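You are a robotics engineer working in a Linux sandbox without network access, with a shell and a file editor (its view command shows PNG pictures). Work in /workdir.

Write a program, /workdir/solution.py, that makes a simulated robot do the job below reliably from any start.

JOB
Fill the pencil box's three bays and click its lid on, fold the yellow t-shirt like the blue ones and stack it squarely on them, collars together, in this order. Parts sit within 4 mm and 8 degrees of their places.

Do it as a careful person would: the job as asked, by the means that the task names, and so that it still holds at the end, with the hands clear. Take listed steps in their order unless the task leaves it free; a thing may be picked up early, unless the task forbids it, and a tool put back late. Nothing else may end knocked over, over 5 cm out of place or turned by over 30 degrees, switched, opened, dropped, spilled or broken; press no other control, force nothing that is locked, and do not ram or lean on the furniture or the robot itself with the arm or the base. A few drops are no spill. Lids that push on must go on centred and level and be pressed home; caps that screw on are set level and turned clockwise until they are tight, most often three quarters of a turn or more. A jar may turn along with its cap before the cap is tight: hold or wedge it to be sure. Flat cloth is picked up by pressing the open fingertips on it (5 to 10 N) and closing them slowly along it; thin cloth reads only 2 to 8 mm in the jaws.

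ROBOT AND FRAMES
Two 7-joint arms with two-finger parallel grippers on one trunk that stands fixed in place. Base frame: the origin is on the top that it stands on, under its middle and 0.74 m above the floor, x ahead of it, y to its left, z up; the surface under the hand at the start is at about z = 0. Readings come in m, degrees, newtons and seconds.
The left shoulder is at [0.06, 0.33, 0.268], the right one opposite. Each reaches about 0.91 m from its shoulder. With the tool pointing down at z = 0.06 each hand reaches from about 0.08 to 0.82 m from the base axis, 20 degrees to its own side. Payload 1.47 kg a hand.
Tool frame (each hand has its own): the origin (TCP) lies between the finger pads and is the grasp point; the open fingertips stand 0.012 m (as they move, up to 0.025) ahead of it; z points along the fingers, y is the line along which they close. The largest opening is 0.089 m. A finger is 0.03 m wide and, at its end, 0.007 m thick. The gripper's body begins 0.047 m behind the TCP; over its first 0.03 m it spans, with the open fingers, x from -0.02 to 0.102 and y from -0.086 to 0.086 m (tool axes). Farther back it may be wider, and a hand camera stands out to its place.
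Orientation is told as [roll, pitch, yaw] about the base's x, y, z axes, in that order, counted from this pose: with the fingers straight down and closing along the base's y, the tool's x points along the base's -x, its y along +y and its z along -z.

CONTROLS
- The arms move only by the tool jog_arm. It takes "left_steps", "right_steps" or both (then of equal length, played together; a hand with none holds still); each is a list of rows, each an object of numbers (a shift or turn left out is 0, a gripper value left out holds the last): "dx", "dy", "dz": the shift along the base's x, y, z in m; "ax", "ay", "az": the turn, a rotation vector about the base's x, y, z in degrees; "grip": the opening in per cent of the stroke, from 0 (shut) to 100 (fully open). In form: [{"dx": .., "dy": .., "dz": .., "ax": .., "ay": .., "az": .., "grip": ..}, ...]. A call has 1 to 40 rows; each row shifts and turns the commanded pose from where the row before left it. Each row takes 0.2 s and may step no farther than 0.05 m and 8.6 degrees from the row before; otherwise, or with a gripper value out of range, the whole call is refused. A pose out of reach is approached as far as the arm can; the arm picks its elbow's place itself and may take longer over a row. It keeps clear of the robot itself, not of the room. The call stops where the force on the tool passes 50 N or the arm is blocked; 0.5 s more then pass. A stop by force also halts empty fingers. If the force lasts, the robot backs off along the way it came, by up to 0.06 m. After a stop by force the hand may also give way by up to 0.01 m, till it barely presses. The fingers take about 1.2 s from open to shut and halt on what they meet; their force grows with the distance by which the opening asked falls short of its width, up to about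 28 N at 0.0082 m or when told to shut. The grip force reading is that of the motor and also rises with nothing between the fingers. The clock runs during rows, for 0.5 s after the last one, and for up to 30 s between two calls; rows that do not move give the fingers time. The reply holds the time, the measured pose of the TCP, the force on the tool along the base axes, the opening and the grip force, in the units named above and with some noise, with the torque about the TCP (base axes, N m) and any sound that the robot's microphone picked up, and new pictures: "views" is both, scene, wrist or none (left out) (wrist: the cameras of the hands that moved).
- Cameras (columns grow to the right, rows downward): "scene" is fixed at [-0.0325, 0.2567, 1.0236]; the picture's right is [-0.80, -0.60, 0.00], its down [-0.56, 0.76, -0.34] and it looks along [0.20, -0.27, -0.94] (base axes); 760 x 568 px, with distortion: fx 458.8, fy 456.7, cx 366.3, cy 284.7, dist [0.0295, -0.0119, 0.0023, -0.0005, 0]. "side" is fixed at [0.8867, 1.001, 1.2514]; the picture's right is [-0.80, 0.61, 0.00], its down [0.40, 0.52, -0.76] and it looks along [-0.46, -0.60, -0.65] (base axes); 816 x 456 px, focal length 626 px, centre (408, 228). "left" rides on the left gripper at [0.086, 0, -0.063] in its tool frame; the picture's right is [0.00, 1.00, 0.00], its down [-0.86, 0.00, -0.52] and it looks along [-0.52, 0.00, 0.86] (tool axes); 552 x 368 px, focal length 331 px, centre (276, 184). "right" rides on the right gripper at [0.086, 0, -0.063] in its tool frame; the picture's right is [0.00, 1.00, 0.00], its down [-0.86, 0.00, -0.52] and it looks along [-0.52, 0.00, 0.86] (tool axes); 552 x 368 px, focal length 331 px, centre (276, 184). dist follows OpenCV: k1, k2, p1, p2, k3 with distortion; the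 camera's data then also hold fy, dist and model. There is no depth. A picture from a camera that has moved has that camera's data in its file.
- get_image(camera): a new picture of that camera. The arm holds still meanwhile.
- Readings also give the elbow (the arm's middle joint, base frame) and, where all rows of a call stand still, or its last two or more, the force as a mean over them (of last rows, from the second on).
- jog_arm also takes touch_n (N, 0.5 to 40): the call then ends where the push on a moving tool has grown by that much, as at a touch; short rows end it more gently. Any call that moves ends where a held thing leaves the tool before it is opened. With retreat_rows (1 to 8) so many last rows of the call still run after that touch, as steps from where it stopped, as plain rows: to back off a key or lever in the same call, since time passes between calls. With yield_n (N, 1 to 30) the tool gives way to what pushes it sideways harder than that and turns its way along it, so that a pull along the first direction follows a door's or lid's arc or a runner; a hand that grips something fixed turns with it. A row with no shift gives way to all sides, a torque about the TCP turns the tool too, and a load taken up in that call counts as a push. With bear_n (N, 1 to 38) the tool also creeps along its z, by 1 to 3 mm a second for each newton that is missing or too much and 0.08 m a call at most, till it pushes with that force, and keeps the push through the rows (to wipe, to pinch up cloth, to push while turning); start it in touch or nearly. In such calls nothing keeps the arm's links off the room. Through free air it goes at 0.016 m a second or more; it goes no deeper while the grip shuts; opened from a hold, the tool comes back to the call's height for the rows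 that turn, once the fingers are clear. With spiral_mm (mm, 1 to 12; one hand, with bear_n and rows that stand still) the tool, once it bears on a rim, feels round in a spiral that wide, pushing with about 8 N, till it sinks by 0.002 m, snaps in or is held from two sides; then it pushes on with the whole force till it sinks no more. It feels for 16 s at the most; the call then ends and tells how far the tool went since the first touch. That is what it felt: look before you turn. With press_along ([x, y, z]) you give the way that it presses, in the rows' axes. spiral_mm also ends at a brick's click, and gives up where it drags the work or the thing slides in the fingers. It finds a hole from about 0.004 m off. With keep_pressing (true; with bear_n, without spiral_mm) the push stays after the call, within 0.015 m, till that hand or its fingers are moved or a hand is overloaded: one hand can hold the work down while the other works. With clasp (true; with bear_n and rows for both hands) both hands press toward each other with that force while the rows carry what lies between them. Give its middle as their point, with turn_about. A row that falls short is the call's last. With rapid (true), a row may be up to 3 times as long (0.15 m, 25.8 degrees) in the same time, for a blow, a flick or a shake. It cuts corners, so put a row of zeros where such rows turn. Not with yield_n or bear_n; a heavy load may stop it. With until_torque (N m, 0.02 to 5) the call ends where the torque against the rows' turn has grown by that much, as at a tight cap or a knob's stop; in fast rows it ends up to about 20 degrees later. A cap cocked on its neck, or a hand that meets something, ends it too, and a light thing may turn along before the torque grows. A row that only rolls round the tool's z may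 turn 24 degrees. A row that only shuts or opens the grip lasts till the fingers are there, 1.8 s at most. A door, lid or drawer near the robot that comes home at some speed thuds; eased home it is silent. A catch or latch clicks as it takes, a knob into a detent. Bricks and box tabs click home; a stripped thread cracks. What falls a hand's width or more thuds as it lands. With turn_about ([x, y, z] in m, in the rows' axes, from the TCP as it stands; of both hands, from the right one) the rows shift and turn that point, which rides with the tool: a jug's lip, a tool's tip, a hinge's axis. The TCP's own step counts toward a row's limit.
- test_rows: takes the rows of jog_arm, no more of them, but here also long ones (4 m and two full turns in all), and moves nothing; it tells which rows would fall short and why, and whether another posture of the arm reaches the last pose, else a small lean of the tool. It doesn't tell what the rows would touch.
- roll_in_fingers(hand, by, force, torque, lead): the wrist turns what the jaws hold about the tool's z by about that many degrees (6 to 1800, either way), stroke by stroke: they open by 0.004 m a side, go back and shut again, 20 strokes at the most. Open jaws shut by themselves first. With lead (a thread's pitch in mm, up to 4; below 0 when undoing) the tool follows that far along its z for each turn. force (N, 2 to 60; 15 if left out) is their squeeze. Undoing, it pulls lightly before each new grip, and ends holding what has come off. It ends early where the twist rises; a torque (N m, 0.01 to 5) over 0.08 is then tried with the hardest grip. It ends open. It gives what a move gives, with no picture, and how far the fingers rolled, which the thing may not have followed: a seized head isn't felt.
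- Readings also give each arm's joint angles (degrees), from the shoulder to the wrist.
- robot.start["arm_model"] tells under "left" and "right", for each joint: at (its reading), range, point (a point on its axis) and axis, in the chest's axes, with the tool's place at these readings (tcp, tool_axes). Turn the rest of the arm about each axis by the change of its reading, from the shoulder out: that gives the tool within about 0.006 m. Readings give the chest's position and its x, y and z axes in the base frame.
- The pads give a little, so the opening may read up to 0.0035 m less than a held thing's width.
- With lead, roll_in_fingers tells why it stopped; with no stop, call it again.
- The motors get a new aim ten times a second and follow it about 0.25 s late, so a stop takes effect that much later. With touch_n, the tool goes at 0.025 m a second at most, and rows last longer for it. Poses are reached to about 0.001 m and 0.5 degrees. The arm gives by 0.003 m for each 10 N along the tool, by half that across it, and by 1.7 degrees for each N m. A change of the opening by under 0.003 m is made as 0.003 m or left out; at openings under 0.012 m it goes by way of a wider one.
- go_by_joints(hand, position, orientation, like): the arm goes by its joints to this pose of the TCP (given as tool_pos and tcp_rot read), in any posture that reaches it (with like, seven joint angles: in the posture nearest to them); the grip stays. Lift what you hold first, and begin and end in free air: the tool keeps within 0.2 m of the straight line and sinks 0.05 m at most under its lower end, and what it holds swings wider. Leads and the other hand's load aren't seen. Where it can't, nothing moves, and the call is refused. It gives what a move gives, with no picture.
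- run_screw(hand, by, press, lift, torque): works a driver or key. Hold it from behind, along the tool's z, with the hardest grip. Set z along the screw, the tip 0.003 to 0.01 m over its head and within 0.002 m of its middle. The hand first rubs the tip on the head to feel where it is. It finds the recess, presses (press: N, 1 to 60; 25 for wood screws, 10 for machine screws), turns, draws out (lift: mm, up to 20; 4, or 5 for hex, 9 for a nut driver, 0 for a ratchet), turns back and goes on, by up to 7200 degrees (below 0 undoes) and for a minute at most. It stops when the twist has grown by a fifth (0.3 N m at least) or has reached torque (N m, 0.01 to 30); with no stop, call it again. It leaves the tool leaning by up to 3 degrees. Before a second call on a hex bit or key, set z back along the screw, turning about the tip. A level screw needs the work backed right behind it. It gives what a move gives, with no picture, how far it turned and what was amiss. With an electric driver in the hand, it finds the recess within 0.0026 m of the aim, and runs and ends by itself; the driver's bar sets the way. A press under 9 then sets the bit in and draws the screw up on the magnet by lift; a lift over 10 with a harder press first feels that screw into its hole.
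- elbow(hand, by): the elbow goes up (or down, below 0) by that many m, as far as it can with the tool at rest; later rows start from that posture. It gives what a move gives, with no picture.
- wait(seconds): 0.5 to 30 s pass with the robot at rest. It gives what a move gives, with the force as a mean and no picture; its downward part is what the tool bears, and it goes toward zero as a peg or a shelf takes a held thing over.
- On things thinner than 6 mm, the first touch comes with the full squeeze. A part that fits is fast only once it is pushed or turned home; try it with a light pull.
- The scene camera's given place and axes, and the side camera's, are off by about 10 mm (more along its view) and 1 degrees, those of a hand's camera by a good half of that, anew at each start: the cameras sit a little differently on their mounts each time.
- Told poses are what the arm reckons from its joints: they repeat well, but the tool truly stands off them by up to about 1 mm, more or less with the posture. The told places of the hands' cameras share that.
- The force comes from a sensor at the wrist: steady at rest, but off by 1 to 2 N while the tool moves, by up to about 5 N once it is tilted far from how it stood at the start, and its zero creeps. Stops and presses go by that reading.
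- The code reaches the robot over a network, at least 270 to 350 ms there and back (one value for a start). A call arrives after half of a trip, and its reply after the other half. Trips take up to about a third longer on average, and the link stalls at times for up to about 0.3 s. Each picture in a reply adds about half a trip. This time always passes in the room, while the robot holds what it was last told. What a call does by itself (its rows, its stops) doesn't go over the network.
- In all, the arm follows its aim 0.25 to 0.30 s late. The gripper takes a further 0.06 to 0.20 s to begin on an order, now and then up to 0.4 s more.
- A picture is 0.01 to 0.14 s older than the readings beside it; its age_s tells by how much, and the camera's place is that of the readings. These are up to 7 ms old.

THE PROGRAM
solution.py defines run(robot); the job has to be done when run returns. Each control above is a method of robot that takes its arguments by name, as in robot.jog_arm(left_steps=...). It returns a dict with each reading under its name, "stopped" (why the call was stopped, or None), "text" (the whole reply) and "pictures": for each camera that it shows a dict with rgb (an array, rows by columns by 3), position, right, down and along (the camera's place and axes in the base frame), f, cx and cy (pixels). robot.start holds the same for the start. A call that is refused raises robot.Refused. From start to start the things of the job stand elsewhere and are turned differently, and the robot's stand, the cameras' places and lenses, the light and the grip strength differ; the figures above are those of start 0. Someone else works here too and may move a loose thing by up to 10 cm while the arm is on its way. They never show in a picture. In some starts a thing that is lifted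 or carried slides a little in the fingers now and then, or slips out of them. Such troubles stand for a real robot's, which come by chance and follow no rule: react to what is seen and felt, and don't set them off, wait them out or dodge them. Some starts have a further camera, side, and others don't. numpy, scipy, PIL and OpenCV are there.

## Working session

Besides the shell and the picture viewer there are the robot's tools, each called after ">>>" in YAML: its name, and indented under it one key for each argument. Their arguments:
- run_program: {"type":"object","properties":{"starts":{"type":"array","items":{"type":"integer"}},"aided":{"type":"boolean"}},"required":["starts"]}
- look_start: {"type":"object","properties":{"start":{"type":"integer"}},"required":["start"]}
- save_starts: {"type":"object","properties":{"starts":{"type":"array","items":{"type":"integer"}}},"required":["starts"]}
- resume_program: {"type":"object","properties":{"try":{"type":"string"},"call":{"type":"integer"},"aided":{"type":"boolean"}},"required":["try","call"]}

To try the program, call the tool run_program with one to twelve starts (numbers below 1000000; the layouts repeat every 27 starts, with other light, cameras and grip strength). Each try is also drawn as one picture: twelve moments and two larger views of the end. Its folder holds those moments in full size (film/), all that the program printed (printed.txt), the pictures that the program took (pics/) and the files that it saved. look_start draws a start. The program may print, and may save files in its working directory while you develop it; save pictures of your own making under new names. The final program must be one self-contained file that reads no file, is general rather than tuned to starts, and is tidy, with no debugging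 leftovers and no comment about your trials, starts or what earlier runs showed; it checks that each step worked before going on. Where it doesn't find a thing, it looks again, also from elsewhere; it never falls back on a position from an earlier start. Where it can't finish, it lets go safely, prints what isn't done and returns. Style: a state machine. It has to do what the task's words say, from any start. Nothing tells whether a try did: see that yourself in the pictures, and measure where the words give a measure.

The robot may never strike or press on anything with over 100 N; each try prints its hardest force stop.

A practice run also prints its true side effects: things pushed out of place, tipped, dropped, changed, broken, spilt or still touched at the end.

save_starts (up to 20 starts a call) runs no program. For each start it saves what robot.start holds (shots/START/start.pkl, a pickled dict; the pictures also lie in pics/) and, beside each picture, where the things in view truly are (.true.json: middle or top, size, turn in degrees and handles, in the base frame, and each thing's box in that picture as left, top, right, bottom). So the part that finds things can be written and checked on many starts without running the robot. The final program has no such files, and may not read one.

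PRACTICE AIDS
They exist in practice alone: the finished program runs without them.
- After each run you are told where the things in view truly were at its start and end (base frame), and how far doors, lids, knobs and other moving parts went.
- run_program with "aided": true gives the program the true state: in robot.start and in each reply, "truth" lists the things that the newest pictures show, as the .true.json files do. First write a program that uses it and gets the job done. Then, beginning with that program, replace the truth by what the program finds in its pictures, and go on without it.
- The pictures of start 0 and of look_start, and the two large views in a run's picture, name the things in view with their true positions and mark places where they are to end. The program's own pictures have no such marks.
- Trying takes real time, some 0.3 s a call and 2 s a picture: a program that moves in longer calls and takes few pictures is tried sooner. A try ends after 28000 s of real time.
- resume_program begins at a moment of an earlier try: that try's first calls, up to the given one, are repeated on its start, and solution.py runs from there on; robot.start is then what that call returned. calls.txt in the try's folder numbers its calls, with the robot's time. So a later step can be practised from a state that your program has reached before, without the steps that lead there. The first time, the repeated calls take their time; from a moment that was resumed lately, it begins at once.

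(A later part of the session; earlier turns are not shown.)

```bash
cd /workdir && cat src/20_arm.py src/22_look.py
```

```text
# ---------------------------------------------------------------- arms

# The robot's own mast, as capsules (from, to, radius).
MAST = [((0, 0, 0.0), (0, 0, 0.02), 0.056), ((-0.085, 0, 0.09), (0.05, 0, 0.085), 0.036),
        ((0, 0, 0.085), (-0.156, 0, 0.70), 0.02), ((-0.156, 0, 0.70), (-0.156, 0, 0.85), 0.022),
        ((-0.125, 0, 0.79), (-0.125, 0, 0.81), 0.06)]
# The gripper, as balls in its tool frame (x, y, z, radius); the first two are the fingertips.
GRIPPER = [(0, 0.02, 0.0, 0.02), (0, -0.02, 0.0, 0.02), (0, 0.04, -0.045, 0.028), (0, -0.04, -0.045, 0.028),
           (0, 0.055, -0.07, 0.028), (0, -0.055, -0.07, 0.028), (0, 0, -0.09, 0.05), (0, 0, -0.14, 0.05),
           (0.088, 0, -0.07, 0.024), (0.06, 0, -0.1, 0.018), (-0.05, 0, -0.11, 0.032)]
WIDE_OPEN = 0.0888
TUCKED = np.radians([-32, 0, 100, 0, 125])  # the five middle joints of an arm that is drawn in


class Arm:
    """Kinematics of one arm; every method takes a batch of postures (radians)."""

    def __init__(self, model, chest):
        self.rest = np.radians(model["at"])
        self.low, self.high = np.radians(model["range"]).T
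        self.points = np.array(model["point"]) + chest
        self.axes = np.array([unit(a) for a in model["axis"]])
        self.skews = np.cross(np.eye(3)[None], self.axes[:, None])
        self.tcp = np.array(model["tcp"]) + chest
        self.tool = Rotation.from_matrix(np.array(model["tool_axes"]).T).as_matrix()
        self.shoulder = self.points[0]
        self.links, self.centres, self.radii = self._balls()

    def _balls(self):
        shoulder, _, upper, elbow, wrist, _, flange = self.points
        a = self.axes
        knuckle = wrist + a[4] * ((elbow - wrist) @ a[4])
        head = flange + a[6] * ((wrist - flange) @ a[6])
        balls = [(0, shoulder - UP * z, 0.058) for z in (0.07, 0.14, 0.21)] + [(0, shoulder - UP * 0.25, 0.07)]
        balls += [(1, shoulder + a[1] * s, 0.056) for s in (-0.03, 0.03, 0.065, -0.065)]
        balls += [(1, shoulder + (upper - shoulder) * f, r) for f, r in ((0.25, 0.085), (0.5, 0.06), (0.75, 0.058))]
        balls += [(2, elbow + a[3] * s, 0.052) for s in (-0.055, 0, 0.055)]
        balls += [(3, knuckle + (wrist - knuckle) * f, r)
                  for f, r in ((0.12, 0.075), (0.3, 0.055), (0.48, 0.048), (0.66, 0.048), (0.83, 0.05))]
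        balls += [(4, wrist + a[5] * s, 0.048) for s in (-0.04, 0.04)]
        balls += [(5, head, 0.05), (5, (head + flange) / 2, 0.048)]
        balls += [(6, self.tcp + self.tool @ b[:3], b[3]) for b in GRIPPER[::-1]]
        return tuple(np.array(column) for column in zip(*balls))

    def frames(self, q):
        change = (q - self.rest)[..., None, None]
        turns = np.eye(3) + np.sin(change) * self.skews + (1 - np.cos(change)) * (self.skews @ self.skews)
        shifts = self.points - np.einsum("njab,jb->nja", turns, self.points)
        for j in range(1, 7):
            shifts[:, j] = shifts[:, j - 1] + np.einsum("nab,nb->na", turns[:, j - 1], shifts[:, j])
            turns[:, j] = turns[:, j - 1] @ turns[:, j]
        return turns, shifts

    def pose(self, q):
        turns, shifts = self.frames(q)
        return turns[:, 6] @ self.tcp + shifts[:, 6], turns[:, 6] @ self.tool

    def balls(self, q):
        turns, shifts = self.frames(q)
        return np.einsum("nmab,mb->nma", turns[:, self.links], self.centres) + shifts[:, self.links]

    def solve(self, q, pose, rounds):
        """Least-motion steps toward a pose, as the robot takes them. Gives the postures and how far they miss."""
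        for remaining in range(rounds, -1, -1):
            turns, shifts = self.frames(q)
            tcp = turns[:, 6] @ self.tcp + shifts[:, 6]
            error = np.hstack([pose[0] - tcp, twist(turns[:, 6] @ self.tool, pose[1]) * 0.3])
            miss = np.linalg.norm(error, axis=1)
            if not remaining or miss.max() < 2e-4:
                break
            spin = np.einsum("njab,jb->nja", turns, self.axes)
            lever = tcp[:, None] - np.einsum("njab,jb->nja", turns, self.points) - shifts
            jac = np.concatenate([np.cross(spin, lever), spin * 0.3], 2)
            gram = jac.transpose(0, 2, 1) @ jac + 5e-5 * np.eye(6)
            step = (jac @ np.linalg.solve(gram, error[..., None]))[..., 0]
            step /= np.maximum(1, np.abs(step).max(1, keepdims=True) / 0.5)
            q = np.clip(q + step, self.low, self.high)
        return q, miss

    def spare(self, q):
        """Room to the nearest joint limit, or to a fully stretched elbow."""
        return np.minimum(np.minimum(q - self.low, self.high - q).min(-1), q[:, 3] - np.radians(30))

    def slouch(self, q):
        """How far the elbow hangs under the height at which the robot likes to keep it: higher with a raised wrist."""
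        turns, shifts = self.frames(q)
        elbow, wrist = ((turns[:, j - 1] @ self.points[j] + shifts[:, j - 1] - self.shoulder)[:, 2] for j in (3, 4))
        return np.maximum(np.interp(wrist, [0.24, 0.3], [0.22, 0.262]) - elbow, 0)

    def postures(self, pose, near, wild=0):
        """Postures that reach a batch of poses, and which pose each one reaches; wild adds so many random guesses."""
        position, axes = pose
        sense = self.axes[0, 2]
        wrist = position - axes[:, :, 2] * 0.25 - self.shoulder
        aim = sense * np.arctan2(wrist[:, 1], wrist[:, 0])
        side = np.arctan2(axes[:, 1, 0] + axes[:, 0, 1], axes[:, 0, 0] - axes[:, 1, 1])
        stretch = np.linalg.norm(wrist, axis=1)
        guesses = np.tile(near, (12, len(position), 1))
        for guess, swing in zip(guesses, np.radians([0, 20, -20, 50, -50, 90, -90, 130, -130, 165, -165])):
            guess[:] = [0, 0, swing, 0, 0, 1.2, 0]
            guess[:, 0], guess[:, 6] = wrap(aim - swing), wrap(aim - sense * side)
            guess[:, 1], guess[:, 3] = (3 * stretch - 1.4) * np.cos(swing), 3.1 - 2.6 * stretch
        guesses = np.concatenate([guesses, np.random.default_rng(0).uniform(self.low, self.high, (wild, len(position), 7))])
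        which = np.tile(np.arange(len(position)), len(guesses))
        q = np.clip(guesses.reshape(-1, 7), self.low + 0.1, self.high - 0.1)
        q, miss = self.solve(q, (position[which], axes[which]), 25 if wild else 12)
        return q[miss < 0.001], which[miss < 0.001]


class Plan:
    """Poses for one hand, the postures to begin them in, and the postures that the arm passes through."""

    def __init__(self, hand, poses, postures, cost):
        self.hand, self.poses, self.postures, self.cost = hand, poses, postures, cost


class Rig:
    """Moves the two arms along ways that keep them off the room, the mast and each other."""
    GAP = 0.012
    LIMIT_GAP = 0.06
    CEILING = 0.92

    def __init__(self, robot):
        self.robot = robot
        self.now = dict(robot.start)
        chest = np.array(robot.start["chest position"])
        self.arms = {h: Arm(robot.start["arm_model"][h], chest) for h in HANDS}
        self.walls = []  # (inward normal, offset)
        self.heaps = {}  # capsules round things on the table that the arms pass over on their way
        self.cargo = 0.0  # how far a held thing stands out along the tool's x
        self.mountings = {}
        self.random = np.random.default_rng(0)

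    # readings

    def call(self, control, **arguments):
        try:
            reply = getattr(self.robot, control)(**arguments)
        except self.robot.Refused as refusal:
            raise Refusal("%s was refused: %s" % (control, refusal)) from None
        self.now.update(reply)
        return reply

    def joints(self, hand):
        return np.radians(self.now[hand + "_joint angles"])

    def pose(self, hand):
        turn = Rotation.from_euler("xyz", self.now[hand + "_tcp_rot"], degrees=True).as_matrix()
        return np.array(self.now[hand + "_tool_pos"]), turn @ np.diag([-1.0, 1.0, -1.0])

    def width(self, hand):
        return self.now[hand + "_gripper_width"]

    def force(self, hand):
        return np.array(self.now[hand + "_wrist_force"])

    def picture(self, camera):
        return View(self.call("get_image", camera=camera)["pictures"][camera], self.mountings.get(camera, np.zeros(6)))

    # planning

    def posts(self):
        """The mast and the arms' columns, as capsules."""
        return MAST + [(arm.shoulder * [1, 1, 0], arm.shoulder, 0.07) for arm in self.arms.values()]

    def clearance(self, hand, q, other):
        """The smallest gap round each posture, with the other arm in the posture `other` (None: ignore it)."""
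        arm = self.arms[hand]
        moving = arm.links > 0
        balls, radii = arm.balls(q)[:, moving], arm.radii[moving]
        gap = np.minimum(balls[..., 2] + 0.015, self.CEILING - balls[..., 2])
        gap[:, -2:] = 1.0
        for normal, offset in self.walls:
            gap = np.minimum(gap, balls[..., :2] @ normal - offset)
        neighbour = self.arms[other_hand(hand)].shoulder
        for a, b, radius in MAST + [(neighbour * [1, 1, 0], neighbour, 0.06), (neighbour, neighbour + UP * 0.04, 0.1)]:
            gap = np.minimum(gap, segment_distance(balls, a, b) - radius)
        outer = arm.links[moving] > 3
        own = segment_distance(balls[:, outer], arm.shoulder * [1, 1, 0], arm.shoulder) - 0.07
        gap[:, outer] = np.minimum(gap[:, outer], own)
        gap = (gap - radii).min(1)
        if self.cargo:
            tcp, axes = arm.pose(q)
            ends = tcp + axes[..., 2] * 0.02 + np.multiply.outer([self.cargo, -self.cargo], axes[..., 0])
            gap = np.min([gap] + [segment_distance(ends, a, b).min(0) - r + self.GAP for a, b, r in self.posts()], 0)
        return gap if other is None else np.minimum(gap, self.gap_between_arms(hand, q, other))

    def gap_between_arms(self, hand, q, other):
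        arm, neighbour = self.arms[hand], self.arms[other_hand(hand)]
        ours, theirs = arm.balls(q), neighbour.balls(other[None])[0]
        apart = (ours ** 2).sum(-1)[..., None] + (theirs ** 2).sum(-1) - 2 * ours @ theirs.T
        return (np.sqrt(np.maximum(apart, 0)) - neighbour.radii - arm.radii[:, None]).min((1, 2))

    def risk(self, hand, q, other):
        """A cost for postures near obstacles or joint limits; infinite where they are too near."""
        gap, spare = self.clearance(hand, q, other), self.arms[hand].spare(q)
        cost = 2000 * np.maximum(0.04 - gap, 0) ** 2 + 10 * np.maximum(0.25 - spare, 0) ** 2
        return np.where((gap < self.GAP) | (spare < self.LIMIT_GAP), np.inf, cost)

    def rehearse(self, hand, q, start, end, others):
        """Follow a batch of straight moves. Gives the last postures and the highest risk on the way."""
        arm = self.arms[hand]
        count = steps_between(start, end, 0.04, 0.3)
        q, worst = q.copy(), np.zeros(len(q))
        for k, pose in enumerate(between(start, end, count), 1):
            live = np.isfinite(worst)
            if not live.any():
                break
            after, miss = arm.solve(q[live], (pose[0][live], pose[1][live]), 3)
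            other = None if others[0] is None else others[0] + (others[1] - others[0]) * k / count
            risk = self.risk(hand, after, other)
            risk[(miss > 0.0015) | (np.abs(after - q[live]).max(1) > 0.7)] = np.inf
            worst[live], q[live] = np.maximum(worst[live], risk), after
        return q, worst

    def plan(self, hand, first, stages=(), others=None, width=10, wild=0):
        """Beam search through choices of poses.

        first is (positions, axes, costs, tags); each stage maps a pose and its tag to further choices of that form.
        others holds the other arm's posture for each pose. Gives None if no chain of choices can be followed."""
        others = others or [None] * (len(stages) + 1)
        q, which = self.arms[hand].postures(first[:2], self.joints(hand), wild)
        if not len(q):
            return None
        cost = (first[2][which] + self.risk(hand, q, others[0]) + 0.15 * np.abs(q[:, 4])
                + 0.04 * np.linalg.norm(q - self.joints(hand), axis=1) + 25 * self.arms[hand].slouch(q))
        beam = [(cost[k], [(first[0][which[k]], first[1][which[k]])], [q[k]], first[3][which[k]])
                for k in varied_best(cost, q, 3 * width)]
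        for index, stage in enumerate(stages):
            if not beam:
                break
            choices = [stage(poses[-1], tag) for _, poses, _, tag in beam]
            parent = np.repeat(np.arange(len(beam)), [len(c[0]) for c in choices])
            positions, axes, cost, tags = (np.concatenate(column) for column in zip(*choices))
            start = tuple(np.array([entry[1][-1][k] for entry in beam])[parent] for k in (0, 1))
            q, risk = self.rehearse(hand, np.array([entry[2][-1] for entry in beam])[parent], start,
                                    (positions, axes), others[index:index + 2])
            cost = cost + risk + np.array([entry[0] for entry in beam])[parent]
            beam = [(cost[k], beam[parent[k]][1] + [(positions[k], axes[k])], beam[parent[k]][2] + [q[k]], tags[k])
                    for k in varied_best(cost, q, width if len(cost) > len(beam) else len(beam))]
        return Plan(hand, beam[0][1], beam[0][2], beam[0][0]) if beam else None

    def headroom(self, hand, q, floor):
        """How far the moving parts stay over the floor height and off the heaps on the table."""
        arm = self.arms[hand]
        balls, radii = arm.balls(q)[:, arm.links > 1], arm.radii[arm.links > 1]
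        gap = balls[..., 2] - floor
        for a, b, radius in self.heaps.values():
            gap = np.minimum(gap, segment_distance(balls, a, b) - radius)
        return (gap - radii).min(1)

    def gaps(self, hand, q, floor):
        other = self.joints(other_hand(hand))
        return np.array([self.clearance(hand, q, other).min(), self.headroom(hand, q, floor).min()])

    def open_way(self, hand, a, b, floor, gap):
        return (self.gaps(hand, np.linspace(a, b, int(np.abs(b - a).max() / 0.04) + 2), floor) > gap).all()

    def joint_route(self, hand, goal, floor):
        """Postures to pass through on the way to the goal: straight if possible, else by two random trees."""
        arm, start = self.arms[hand], self.joints(hand)
        if self.gaps(hand, goal[None], floor)[0] < self.GAP / 2:
            raise Refusal("the other arm is in the way of the %s one" % hand)
        gap = np.minimum([0.03, 0.01], self.gaps(hand, np.array([start, goal]), floor)) - 0.004
        if self.open_way(hand, start, goal, floor, gap):
            return [goal]
        trees = [([start], [-1]), ([goal], [-1])]
        for attempt in range(3000):
            slouch = arm.slouch(np.array([start, goal])).max() * (attempt > 500)
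            aim = start + (goal - start) * self.random.random(7) + self.random.normal(0, 0.3 + attempt / 2000, 7)
            if attempt % 4 < 2:
                aim[1:6] = self.random.normal(TUCKED, 0.06)
            aim = np.clip(aim, arm.low + 0.1, arm.high - 0.1)
            for side in (attempt % 2, 1 - attempt % 2):
                nodes, parents = trees[side]
                nearest = int(np.argmin(np.linalg.norm((np.array(nodes) - aim)[:, :6], axis=1)))
                if side == attempt % 2:
                    aim = nodes[nearest] + (aim - nodes[nearest]) / max(1, np.linalg.norm(aim - nodes[nearest]) / 0.8)
                if arm.slouch(aim[None])[0] > slouch or not self.open_way(hand, nodes[nearest], aim, floor, gap):
                    break
                nodes.append(aim)
                parents.append(nearest)
            else:
                return self.shorten(hand, branch(*trees[0])[::-1] + branch(*trees[1])[1:], floor, gap)
        raise Refusal("no free way for the %s arm" % hand)

    def shorten(self, hand, route, floor, gap):
        kept = [0]
        while kept[-1] < len(route) - 1:
            kept.append(next(k for k in range(len(route) - 1, kept[-1], -1)
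                             if k == kept[-1] + 1 or self.open_way(hand, route[kept[-1]], route[k], floor, gap)))
        return [route[k] for k in kept[1:]]

    # moving

    def glide(self, hand, goal, floor):
        """Follow the tool's track of a straight joint move in rows, if that is clear and ends near the goal posture."""
        arm, start = self.arms[hand], self.joints(hand)
        line = np.linspace(start, goal, int(np.abs(goal - start).max() / 0.1) + 2)
        poses, postures = list(zip(*arm.pose(line[1:]))), [start]
        for pose in poses:
            q, miss = arm.solve(postures[-1][None], pose, 4)
            if miss[0] > 0.002 or abs(q[0, 5]) < 0.15:
                return False
            postures.append(q[0])
        needed = np.minimum([0.03, 0.01], self.gaps(hand, line, floor)) - 0.005
        if np.abs(postures[-1] - goal).max() > 0.2 or (self.gaps(hand, np.array(postures), floor) < needed).any():
            return False
        unhindered(self.follow(hand, poses))
        return True

    def swing(self, hand, goal):
        """Go straight in joint space to the goal, or as far toward it as the robot accepts. Gives the posture aimed at."""
        arm, start = self.arms[hand], self.joints(hand)
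        track, axes = arm.pose(np.linspace(start, goal, 12))
        if (segment_distance(track, track[0], track[-1]).max() < 0.17
                and track[:, 2].min() > min(track[0, 2], track[-1, 2]) - 0.04):
            angles = Rotation.from_matrix(axes[-1] @ np.diag([-1.0, 1.0, -1.0])).as_euler("xyz", degrees=True)
            try:
                unhindered(self.call("go_by_joints", hand=hand, position=track[-1].tolist(),
                                     orientation=angles.tolist(), like=np.degrees(goal).tolist()))
                return goal
            except Refusal:
                if np.abs(goal - start).max() < 0.5:
                    unhindered(self.follow(hand, [(track[k], axes[k]) for k in (5, 11)]))
                    return goal
        return self.swing(hand, (start + goal) / 2)

    def can_follow(self, plan):
        """Whether the arm stands at the beginning of a plan in a posture that leads through it."""
        q = self.joints(plan.hand)[None]
        off = np.abs(q - plan.postures[0]).max()
        if off < 0.22:
            return True
        if np.linalg.norm(self.arms[plan.hand].pose(plan.postures[0][None])[0] - self.pose(plan.hand)[0]) > 0.015:
            return False
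        for start, end in zip(plan.poses, plan.poses[1:]):
            q, risk = self.rehearse(plan.hand, q, *[(p[None], a[None]) for p, a in (start, end)], [None, None])
            if not np.isfinite(risk[0]):
                return False
        return True

    def travel(self, plan, floor=0.06):
        """Bring the hand through free air to the beginning of a plan."""
        hand, route = plan.hand, []
        for _ in range(14):
            route = route or self.joint_route(hand, plan.postures[0], floor)
            aim = route[0]
            if not (self.arms[hand].slouch(aim[None])[0] > 0 and self.glide(hand, aim, floor)):
                aim = self.swing(hand, aim)
            if aim is route[0]:
                route.pop(0)
            if not route and self.can_follow(plan):
                return
            if np.abs(self.joints(hand) - aim).max() > 0.22:
                route = []
        raise Setback("the %s arm did not come into its posture" % hand)

    def stand_clear(self, hand, postures, sight=None):
        """If need be, take an arm away from these postures of the other arm, and out of a cone of sight.

        sight is (eye, target, radius at the target)."""
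        arm = self.arms[hand]

        def room(q):
            gap = np.min([self.gap_between_arms(hand, q, posture) for posture in postures], 0)
            if sight is not None:
                eye, target, radius = sight
                balls = arm.balls(q)[:, arm.links > 1]
                spread = radius * np.clip((eye[2] - balls[..., 2]) / eye[2], 0, 1)
                gap = np.minimum(gap, (segment_distance(balls, eye, target) - spread).min(1))
            return gap

        if room(self.joints(hand)[None])[0] > 0.05:
            return
        bearing, distance, height = (g.ravel() for g in np.meshgrid(np.radians(np.arange(0, 360, 20)),
                                                                    [0.22, 0.33, 0.45], [0.2, 0.35]))
        now = self.pose(hand)
        sides = bearing + angle_of(now[1][:, 0]) - angle_of(now[0] - arm.shoulder)
        spots = at_height(arm.shoulder[:2] + (heading(bearing) * distance).T, height)
        q, _ = arm.postures((spots, tool_axes(sides, np.zeros((len(sides), 2)))), self.joints(hand))
        cost = (self.risk(hand, q, self.joints(other_hand(hand))) + 100 * np.maximum(0.08 - room(q), 0)
                + 100 * np.maximum(-self.headroom(hand, q, 0.1), 0) + np.linalg.norm(q - self.joints(hand), axis=1)
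                + 30 * arm.slouch(q))
        goals = q[np.argsort(cost)[:12]][np.sort(cost)[:12] < cost.min() + 1.5]
        gap = np.minimum([0.03, 0.01], self.gaps(hand, self.joints(hand)[None], 0.06)) - 0.004
        direct = (goal for goal in goals if self.open_way(hand, self.joints(hand), goal, 0.06, gap))
        self.travel(Plan(hand, [], [next(direct, q[np.argmin(cost)])], 0))

    def take_up(self, plans):
        """Bring one or both hands to the beginning of their plans; the hand that has to go nearer to the mast goes first."""
        if len(plans) == 1:
            self.stand_clear(other_hand(plans[0].hand), plans[0].postures)
            return self.travel(plans[0])
        first, second = sorted(plans, key=lambda plan: np.linalg.norm(plan.poses[0][0]))
        for last_try in (False, True):
            try:
                way = np.linspace(self.joints(first.hand), first.postures[0], 6)
                self.stand_clear(second.hand, way[2:] if last_try else way[-1:])
                self.travel(first)
                return self.travel(second)
            except Refusal:
                if last_try:
                    raise
                first, second = second, first

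    def rows(self, ways, step=0.045, starts=None):
        """Rows that take one or both hands through their poses in step with each other."""
        rows = {hand: [] for hand in ways}
        last = dict(starts or {hand: self.pose(hand) for hand in ways})
        for ends in zip(*ways.values()):
            count = max(steps_between(last[hand], end, step, np.radians(8.4)) for hand, end in zip(ways, ends))
            for hand, end in zip(ways, ends):
                row = np.r_[end[0] - last[hand][0], np.degrees(twist(last[hand][1], end[1]))] / count
                rows[hand] += [dict(zip(("dx", "dy", "dz", "ax", "ay", "az"), row.tolist())) for _ in range(count)]
                last[hand] = end
        return rows

    def jog(self, rows, most=40, **options):
        count = len(next(iter(rows.values())))
        for part in np.array_split(np.arange(count), np.ceil(count / most)):
            reply = self.call("jog_arm", **{h + "_steps": r[part[0]:part[-1] + 1] for h, r in rows.items()}, **options)
            if reply["stopped"]:
                break
        return reply

    def follow(self, hand, poses, step=0.045, opening=None, **options):
        rows = self.rows({hand: poses}, step)
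        if opening is not None:
            rows[hand][0].update(grip_row(opening))
        return self.jog(rows, **options)

    def shift(self, hand, offset, step=0.045, **options):
        position, axes = self.pose(hand)
        return self.follow(hand, [(position + offset, axes)], step, **options)

    def settle_on(self, hand, pose):
        """Go to a pose and take out what is left of the error."""
        for _ in range(3):
            unhindered(self.follow(hand, [pose]))
            position, axes = self.pose(hand)
            miss = np.linalg.norm(position - pose[0]) + 0.06 * np.linalg.norm(twist(axes, pose[1]))
            if miss < 0.0004:
                break
        if miss > 0.003:
            raise Setback("the %s hand does not reach its place" % hand)

    def grip(self, hand, opening):
        if abs(self.width(hand) - opening) > 0.003:
            self.jog({hand: [grip_row(opening)]})


def other_hand(hand):
    return HANDS[1 - HANDS.index(hand)]


def grip_row(opening):
    return {"grip": float(np.clip(opening / WIDE_OPEN * 100, 0, 100))}


def unhindered(reply):
    if reply["stopped"]:
        raise Setback(reply["stopped"])
    return reply


def varied_best(cost, q, count):
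    """Indices of the cheapest postures, leaving out near copies of cheaper ones."""
    kept = []
    for k in np.argsort(cost):
        if len(kept) == count or not np.isfinite(cost[k]):
            break
        if not kept or np.abs(q[kept] - q[k]).max(1).min() > 0.2 + 0.02 * len(kept):
            kept.append(k)
    return kept


def branch(nodes, parents):
    """The postures from the newest node of a tree back to its root."""
    route, index = [], len(nodes) - 1
    while index >= 0:
        route.append(nodes[index])
        index = parents[index]
    return route



# ---------------------------------------------------------------- looking

def ring(middle, radius, z=0.0):
    return at_height(middle + heading(np.radians(np.arange(0, 360, 45))).T * radius, z)


def hidden_share(eyes, points, posts):
    """For each eye, the share of the points that the mast or an arm's column hides."""
    steps = np.linspace(0.02, 0.9, 24)[:, None, None, None]
    probes = points[None] + (eyes[:, None] - points[None]) * steps
    return np.any([(segment_distance(probes, a, b) < radius).any(0) for a, b, radius in posts], 0).mean(1)


def plan_look(rig, hand, points, distance, slant=(0.0, 0.0), side=None):
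    """A pose from which the hand's camera sees the points, near the wished distance, slant and camera side."""
    middle = (points.min(0) + points.max(0)) / 2
    offsets = np.array([[0.0, 0.0]] + [heading(a) * size for size in (0.18, 0.4) for a in np.radians(np.arange(0, 360, 45))])
    ways = at_height(offsets + slant, 1.0)
    ways /= np.linalg.norm(ways, axis=1, keepdims=True)
    way_cost = 4 * (offsets ** 2).sum(1) + 10 * hidden_share(middle + ways * distance, points, rig.posts())
    way, scale, roll = (g.ravel() for g in np.meshgrid(np.arange(len(ways)), [1.0, 1.12, 0.9], np.radians(np.arange(0, 360, 30))))
    roll = roll + (side or 0.0)
    eyes = middle + ways[way] * distance * scale[:, None]
    axes = tool_axes(roll, -ways[way, :2]) @ turn3([0, np.radians(27), 0])
    local = np.einsum("nab,nka->nkb", axes @ CAMERA_AXES, points[None] - eyes[:, None])
    margin = picture_margin(local[..., :2] / local[..., 2:] * 331 + [276, 184])
    cost = way_cost[way] + 2 * np.abs(scale - 1) + np.maximum(12 - margin, 0).max(1) / 12
    if side is not None:
        cost += np.abs(wrap(roll - side))
    best = None
    for batch in np.split(np.argsort(cost), [40, 140, 320]):
        plan = rig.plan(hand, (eyes[batch] - axes[batch] @ CAMERA_PLACE, axes[batch], cost[batch], roll[batch]))
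        best = plan if plan and not (best and best.cost < plan.cost) else best
        if best and best.cost < cost[batch[-1]] + 1.0:
            break
    return best


def look(rig, points, distance, hands=HANDS, **wishes):
    """Take a picture of the points with the hand that sees them best."""
    points = np.asarray(points, float)
    plans = [plan for plan in (plan_look(rig, hand, points, distance, **wishes) for hand in hands) if plan]
    if not plans:
        raise Refusal("no hand can look there")
    plan = min(plans, key=lambda p: p.cost)
    position, axes = plan.poses[0]
    middle = (points.min(0) + points.max(0)) / 2
    sight = position + axes @ CAMERA_PLACE, middle, np.linalg.norm(points - middle, axis=1).max() + 0.03
    rig.stand_clear(other_hand(plan.hand), plan.postures, sight)
    rig.travel(plan)
    rig.jog({plan.hand: [grip_row(WIDE_OPEN)]})
    return rig.picture(plan.hand)
```

```bash
cd /workdir && cat src/25_stroke.py src/50_shape.py src/55_folds.py
```

```text
# ---------------------------------------------------------------- ways for a hand that works on cloth

TIP = 0.024  # how far nearly shut fingertips stand ahead of the TCP
UPRIGHT = np.zeros(2)


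def tip_pose(point, side, lean):
    """The pose that puts the lowest corner of the fingertips on a point."""
    axes = tool_axes(side, lean)
    corner = -0.013 * np.clip(axes[..., 2, 0] / 0.2, -1, 1)[..., None] * axes[..., 0]
    return point - axes[..., 2] * TIP - corner, axes


def tip_height(pose):
    position, axes = pose
    return position[2] + axes[2, 2] * (TIP + 0.001) - 0.014 * abs(axes[2, 0])


def shifted(offset):
    return lambda pose, tag: ((pose[0] + offset)[None], pose[1][None], np.zeros(1), tag[None])


def withdrawn(pose, tag):
    """A stage that draws the fingers out of the cloth, backward and up."""
    return shifted(UP * 0.045 - pose[1][:, 2] * 0.03)(pose, tag)


def carried(point, turn, wish, shoulder):
    """A stage that takes the fingertips to a point, turned since the pinch, leaning as wished or as reach demands.

    With no wish, both fingertips stay level."""
    outward = angle_of(point - shoulder)
    spread = [heading(outward + a) * np.radians(size) for size, angles in
              ((0, [0]), (18, np.arange(6) * 1.047), (33, np.arange(8) * 0.785), (47, [0, 0.6, -0.6, 1.3, -1.3]),
               (62, [0, 0.5, -0.5]), (78, [0, 0.35, -0.35])) for a in angles]

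    def stage(pose, tag):
        if wish is None:
            change = np.radians([0, 12, -12, 24, -24, 36, -36])
            tilts = np.clip(tag[1:] @ heading(tag[0]) + change, -0.85, 0.85)
            leans, cost = np.outer(tilts, heading(tag[0] + turn)), np.abs(change)
        else:
            ridge, across = heading(tag[0] + turn), heading(tag[0] + turn + np.pi / 2)
            leans = np.array(spread + [tag[1:], (wish + tag[1:]) / 2] + [wish + across * f for f in (0, -0.3, 0.3, -0.6, 0.6)])
            cost = ((leans - wish) ** 2).sum(1) + 0.2 * ((leans - tag[1:]) ** 2).sum(1) + 2 * ((leans - wish) @ ridge) ** 2
        near = np.linalg.norm(leans - tag[1:], axis=1) < 1.0
        sides = np.full(near.sum(), tag[0])
        return (*tip_pose(point, sides + turn, leans[near]), cost[near], np.column_stack([sides, leans[near]]))
    return stage


class Stroke:
    """Take hold of cloth at a point, with the fingers' flats along the angle ridge, and carry it through waypoints.

    A waypoint is (point, height, turn since the pinch, wished lean). slack is how far the fingers may be turned from
    the ridge; lean is wished all the way, on top of the waypoints' own. The poses of a plan are: over the cloth,
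    on it, just lifted, one for each waypoint, and withdrawn."""

    def __init__(self, point, ridge, waypoints, slack=0.3, lean=UPRIGHT, height=0.0, hover=0.07):
        self.point, self.ridge, self.waypoints = point, ridge, waypoints
        self.slack, self.lean, self.height, self.hover = slack, lean, height, hover

    def plan(self, rig, hand, count, others=None, **effort):
        """The hand rests at its last waypoint till count of them are over."""
        turns = np.linspace(-1, 1, 3 + 2 * int(self.slack / 0.45)) if self.slack else [0.0]
        turn, flip, tilt = (g.ravel() for g in np.meshgrid(turns, [0, np.pi], np.radians(np.arange(-48, 49, 12))))
        sides = self.ridge + turn * self.slack + flip
        leans = (heading(sides) * tilt).T
        cost = (0.3 + self.slack) * turn ** 2 + 3.0 * ((leans - self.lean) ** 2).sum(1)
        first = (*tip_pose(at_height(self.point, self.height + self.hover), sides, leans), cost, np.column_stack([sides, leans]))
        stages = [shifted(-UP * self.hover), shifted(UP * 0.012)]
        stages += [carried(at_height(point, height), turn, None if wish is None else wish + self.lean, rig.arms[hand].shoulder)
                   for point, height, turn, wish in self.waypoints]
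        stages += [shifted(0 * UP)] * (count - len(self.waypoints))
        return rig.plan(hand, first, stages + [withdrawn], others, **effort)


def plan_strokes(rig, strokes, hands=HANDS):
    """Plans for one stroke, or for two that are made together; the cheapest way to share them out is taken."""
    count = max(len(stroke.waypoints) for stroke in strokes)
    for effort in ({"width": 6}, {"width": 24, "wild": 10}):
        alone = {(k, hand): stroke.plan(rig, hand, count, **effort) for k, stroke in enumerate(strokes) for hand in hands}
        options = []
        for (k, hand), lead in alone.items():
            if lead and len(strokes) == 1:
                options.append([lead])
            elif lead and alone[1 - k, other_hand(hand)]:
                options.append([lead, strokes[1 - k].plan(rig, other_hand(hand), count, lead.postures, **effort)][::1 - 2 * k])
        options = [plans for plans in options if all(plans)]
        if options:
            return min(options, key=lambda plans: sum(plan.cost for plan in plans))
    raise Refusal("the hands cannot reach the shirt as it lies")


# ---------------------------------------------------------------- seeing the shirts

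# Half of the yellow shirt lying flat: x runs from the middle of the hem to the collar, y to the side.
HEM, ARMPIT, CUFF_LOW, CUFF, SHOULDER, COLLAR, NAPE = HALF_SHIRT = np.array(
    [(0, 0.157), (0.255, 0.157), (0.243, 0.198), (0.322, 0.254), (0.392, 0.135), (0.437, 0.052), (0.424, 0)])
SHIRT = np.vstack([HALF_SHIRT * [1, -1], HALF_SHIRT[-2::-1]])
PILE_SIZE, PILE_HEIGHT = np.array([0.229, 0.189]), 0.048


class Shape:
    """The outline of the yellow shirt on a level plane, as one picture shows it."""
    STEP = 0.0015

    def __init__(self, view, near, z=0.004):
        grid = grid_points(Place(near, 0), 0.42, self.STEP)
        mask = (view.sample(view.mask("shirt"), at_height(grid, z)) > 0.5).astype(np.uint8)
        mask = cv2.morphologyEx(cv2.morphologyEx(mask, cv2.MORPH_OPEN, disc(2)), cv2.MORPH_CLOSE, disc(3))
        outlines = cv2.findContours(mask, cv2.RETR_EXTERNAL, cv2.CHAIN_APPROX_NONE)[0]
        outline = max(outlines, key=cv2.contourArea, default=None)
        if outline is None or cv2.contourArea(outline) * self.STEP ** 2 < 0.012:
            raise Setback("the yellow shirt is not in view")
        self.view, self.origin = view, grid[0, 0]
        self.mask = cv2.drawContours(0 * mask, [outline], 0, 1, -1)
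        self.points = grid[self.mask > 0]
        self.edge = self.origin + outline[:, 0] * self.STEP
        self.middle, self.area = self.points.mean(0), len(self.points) * self.STEP ** 2

    def covers(self, points):
        cells = np.clip(np.round((points - self.origin) / self.STEP).astype(int), 0, len(self.mask) - 1)
        return self.mask[cells[..., 1], cells[..., 0]] > 0

    def tip(self, frame, direction, near=(0, 0), within=np.inf):
        """The farthest point of the outline along a direction, among those near a point; all in a frame."""
        edge = frame.into(self.edge)
        return edge[np.argmax(edge @ direction - 100 * np.maximum(np.linalg.norm(edge - near, axis=1) - within, 0))]

    def flank(self, frame, side, first, last):
        """How far the outline runs to one side of the frame's axis, between two distances along it."""
        x, y = frame.into(self.edge).T
        return np.median(y[(x > first) & (x < last) & (y * side > 0)])

    def collar(self, frame):
        return np.array([self.tip(frame, (1, 0.1 * side), COLLAR * (1, side), 0.05) for side in (1, -1)])

    def aligned(self, frame, offset):
        """The frame that runs from the hem, this far to the side of a rough frame, to the middle of the collar."""
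        x, y = frame.into(self.edge).T
        hem = frame.out((np.median(x[(x < 0.15) & (np.abs(y - offset) < 0.06)]), offset))
        return Place(hem, angle_of(frame.out(self.collar(frame).mean(0)) - hem))

    def body(self, frame):
        """The frame of the spread shirt, from its sides and hem, starting at a rough one."""
        left, right = (frame.out(self.tip(frame, (-1, side * 0.6))) for side in (1, -1))
        frame = Place((left + right) / 2, angle_of(left - right) - np.pi / 2)
        for _ in range(2):
            x, y = frame.into(self.edge).T
            sides = [(x > 0.04) & (x < 0.2) & (np.abs(side * y - HEM[1]) < 0.04) for side in (1, -1)]
            hem = (np.abs(x) < 0.06) & (np.abs(y) < 0.11)
            if min(part.sum() for part in (*sides, hem)) < 40:
                break
            slope, offset = np.mean([np.polyfit(x[side], y[side], 1) for side in sides], 0)
            frame = Place(frame.out((np.median(x[hem]), offset)), frame.angle + np.arctan(slope))
        return frame

    def corners(self, radius=0.022):
        """The outline's sharp points, each as a place that is headed into the cloth."""
        rim = heading(np.radians(np.arange(0, 360, 4))).T
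        inside = np.mean([self.covers(self.edge[:, None] + rim * radius * f) for f in (0.5, 0.75, 1)], 0)
        share = ndimage.gaussian_filter1d(inside.mean(1), 1, mode="wrap")
        sharp = (share == ndimage.minimum_filter1d(share, 21, mode="wrap")) & (share < 0.38)
        return [Place(point, angle_of(weights @ rim)) for point, weights in zip(self.edge[sharp], inside[sharp])]


def find_pile(view, near, within):
    """The pile of blue shirts, headed toward its collars: the end whose corners slope away. None if it doesn't show whole."""
    for points in view.blobs("blue", PILE_HEIGHT - 0.006, near, within, 0.0015, 0.02)[:1]:
        place, size = rectangle(points, 0.3)
        if np.abs(size - PILE_SIZE).max() < 0.025:
            x, y = place.into(points).T
            in_corner = (np.abs(x) > size[0] / 2 - 0.025) & (np.abs(y) > size[1] / 2 - 0.03)
            return Place(place.xy, place.angle + np.pi * (x[in_corner].sum() > 0))
    return None


# ---------------------------------------------------------------- the strokes that fold a shirt
# The fingers open before the last waypoint of each, so that the cloth runs out of them and lies down flat.

def spreading(cuff, side, bed):
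    """Lift a cuff's corner till the shirt hangs free, then lay the shirt down on the bed, hem first."""
    inward = bed.angle - side * np.pi / 2
    turn, start = wrap(inward - cuff.angle), cuff.out((0.019, 0))
    track = [(bed.out((x, side * y)), z, turn, UPRIGHT) for x, y, z in
             ((0.035, 0.217, 0.41), (0.06, 0.232, 0.32), (0.18, 0.232, 0.17), (0.305, 0.232, 0.014), (0.305, 0.24, 0.02))]
    return Stroke(start, cuff.angle + np.pi / 2, [((2 * start + track[0][0]) / 3, 0.28, turn / 2, UPRIGHT)] + track, 0.5, hover=0.12)


def hem_lift(frame, corners, fold, bed, top):
    """Hang the shirt up by its hem, so that its top falls flat, and lay it back on the bed."""
    half = np.linalg.norm(corners[0] - corners[1]) / 2
    strokes = []
    for x, y in corners:
        up = [(frame.out((fold + dx, y)), z) for dx, z in ((-0.21, 0.15), (-0.09, 0.28))]
        down = [(bed.out((to, np.sign(y) * half)), z) for to, z in
                ((0.37, top), (0.23, 0.27), (0.12, 0.15), (0.055, 0.06), (0.025, 0.012), (-0.005, 0.014))]
        strokes.append(Stroke(frame.out((x, y)), frame.angle + np.pi / 2, [(*point, 0.0, UPRIGHT) for point in up + down], 1.5))
    return strokes


def arch(frame, start, end, rise, lean, last_height):
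    """Waypoints that swing a point of the cloth over a fold line; the fingers come to point back at the fold."""
    start, end = frame.out([start, end])
    half, back = np.linalg.norm(start - end) / 2, unit(start - end)
    return [(start + (end - start) * f, 0.012 + (last_height - 0.012) * f + half * rise * h, 0.0, back * lean * f)
            for f, h in ((0.2, 0.65), (0.5, 1.0), (0.8, 0.6), (1.0, 0.0))] + [(end - back * 0.04, last_height + 0.002, 0.0, back * lean)]


def side_fold(frame, point):
    """Fold a point of the shirt's side over the crease, which runs a little inward toward the hem."""
    side = np.sign(point[1])
    crease = Place((0, side * 0.083), side * 0.055)
    end = crease.out(crease.into(point) * (1, -1))
    return Stroke(frame.out(point), frame.angle, arch(frame, point, end, 0.75, 0.8, 0.014 + 0.022 * point[0]), 0.8)


def half_fold(frame, point, line):
    x, y = point
    return Stroke(frame.out(point), frame.angle + np.pi / 2, arch(frame, point, (2 * line - x, y), 0.6, 0.6 if y else 1.0, 0.026),
                  lean=heading(frame.angle - np.pi / 2) * 0.35 * np.sign(y))
```

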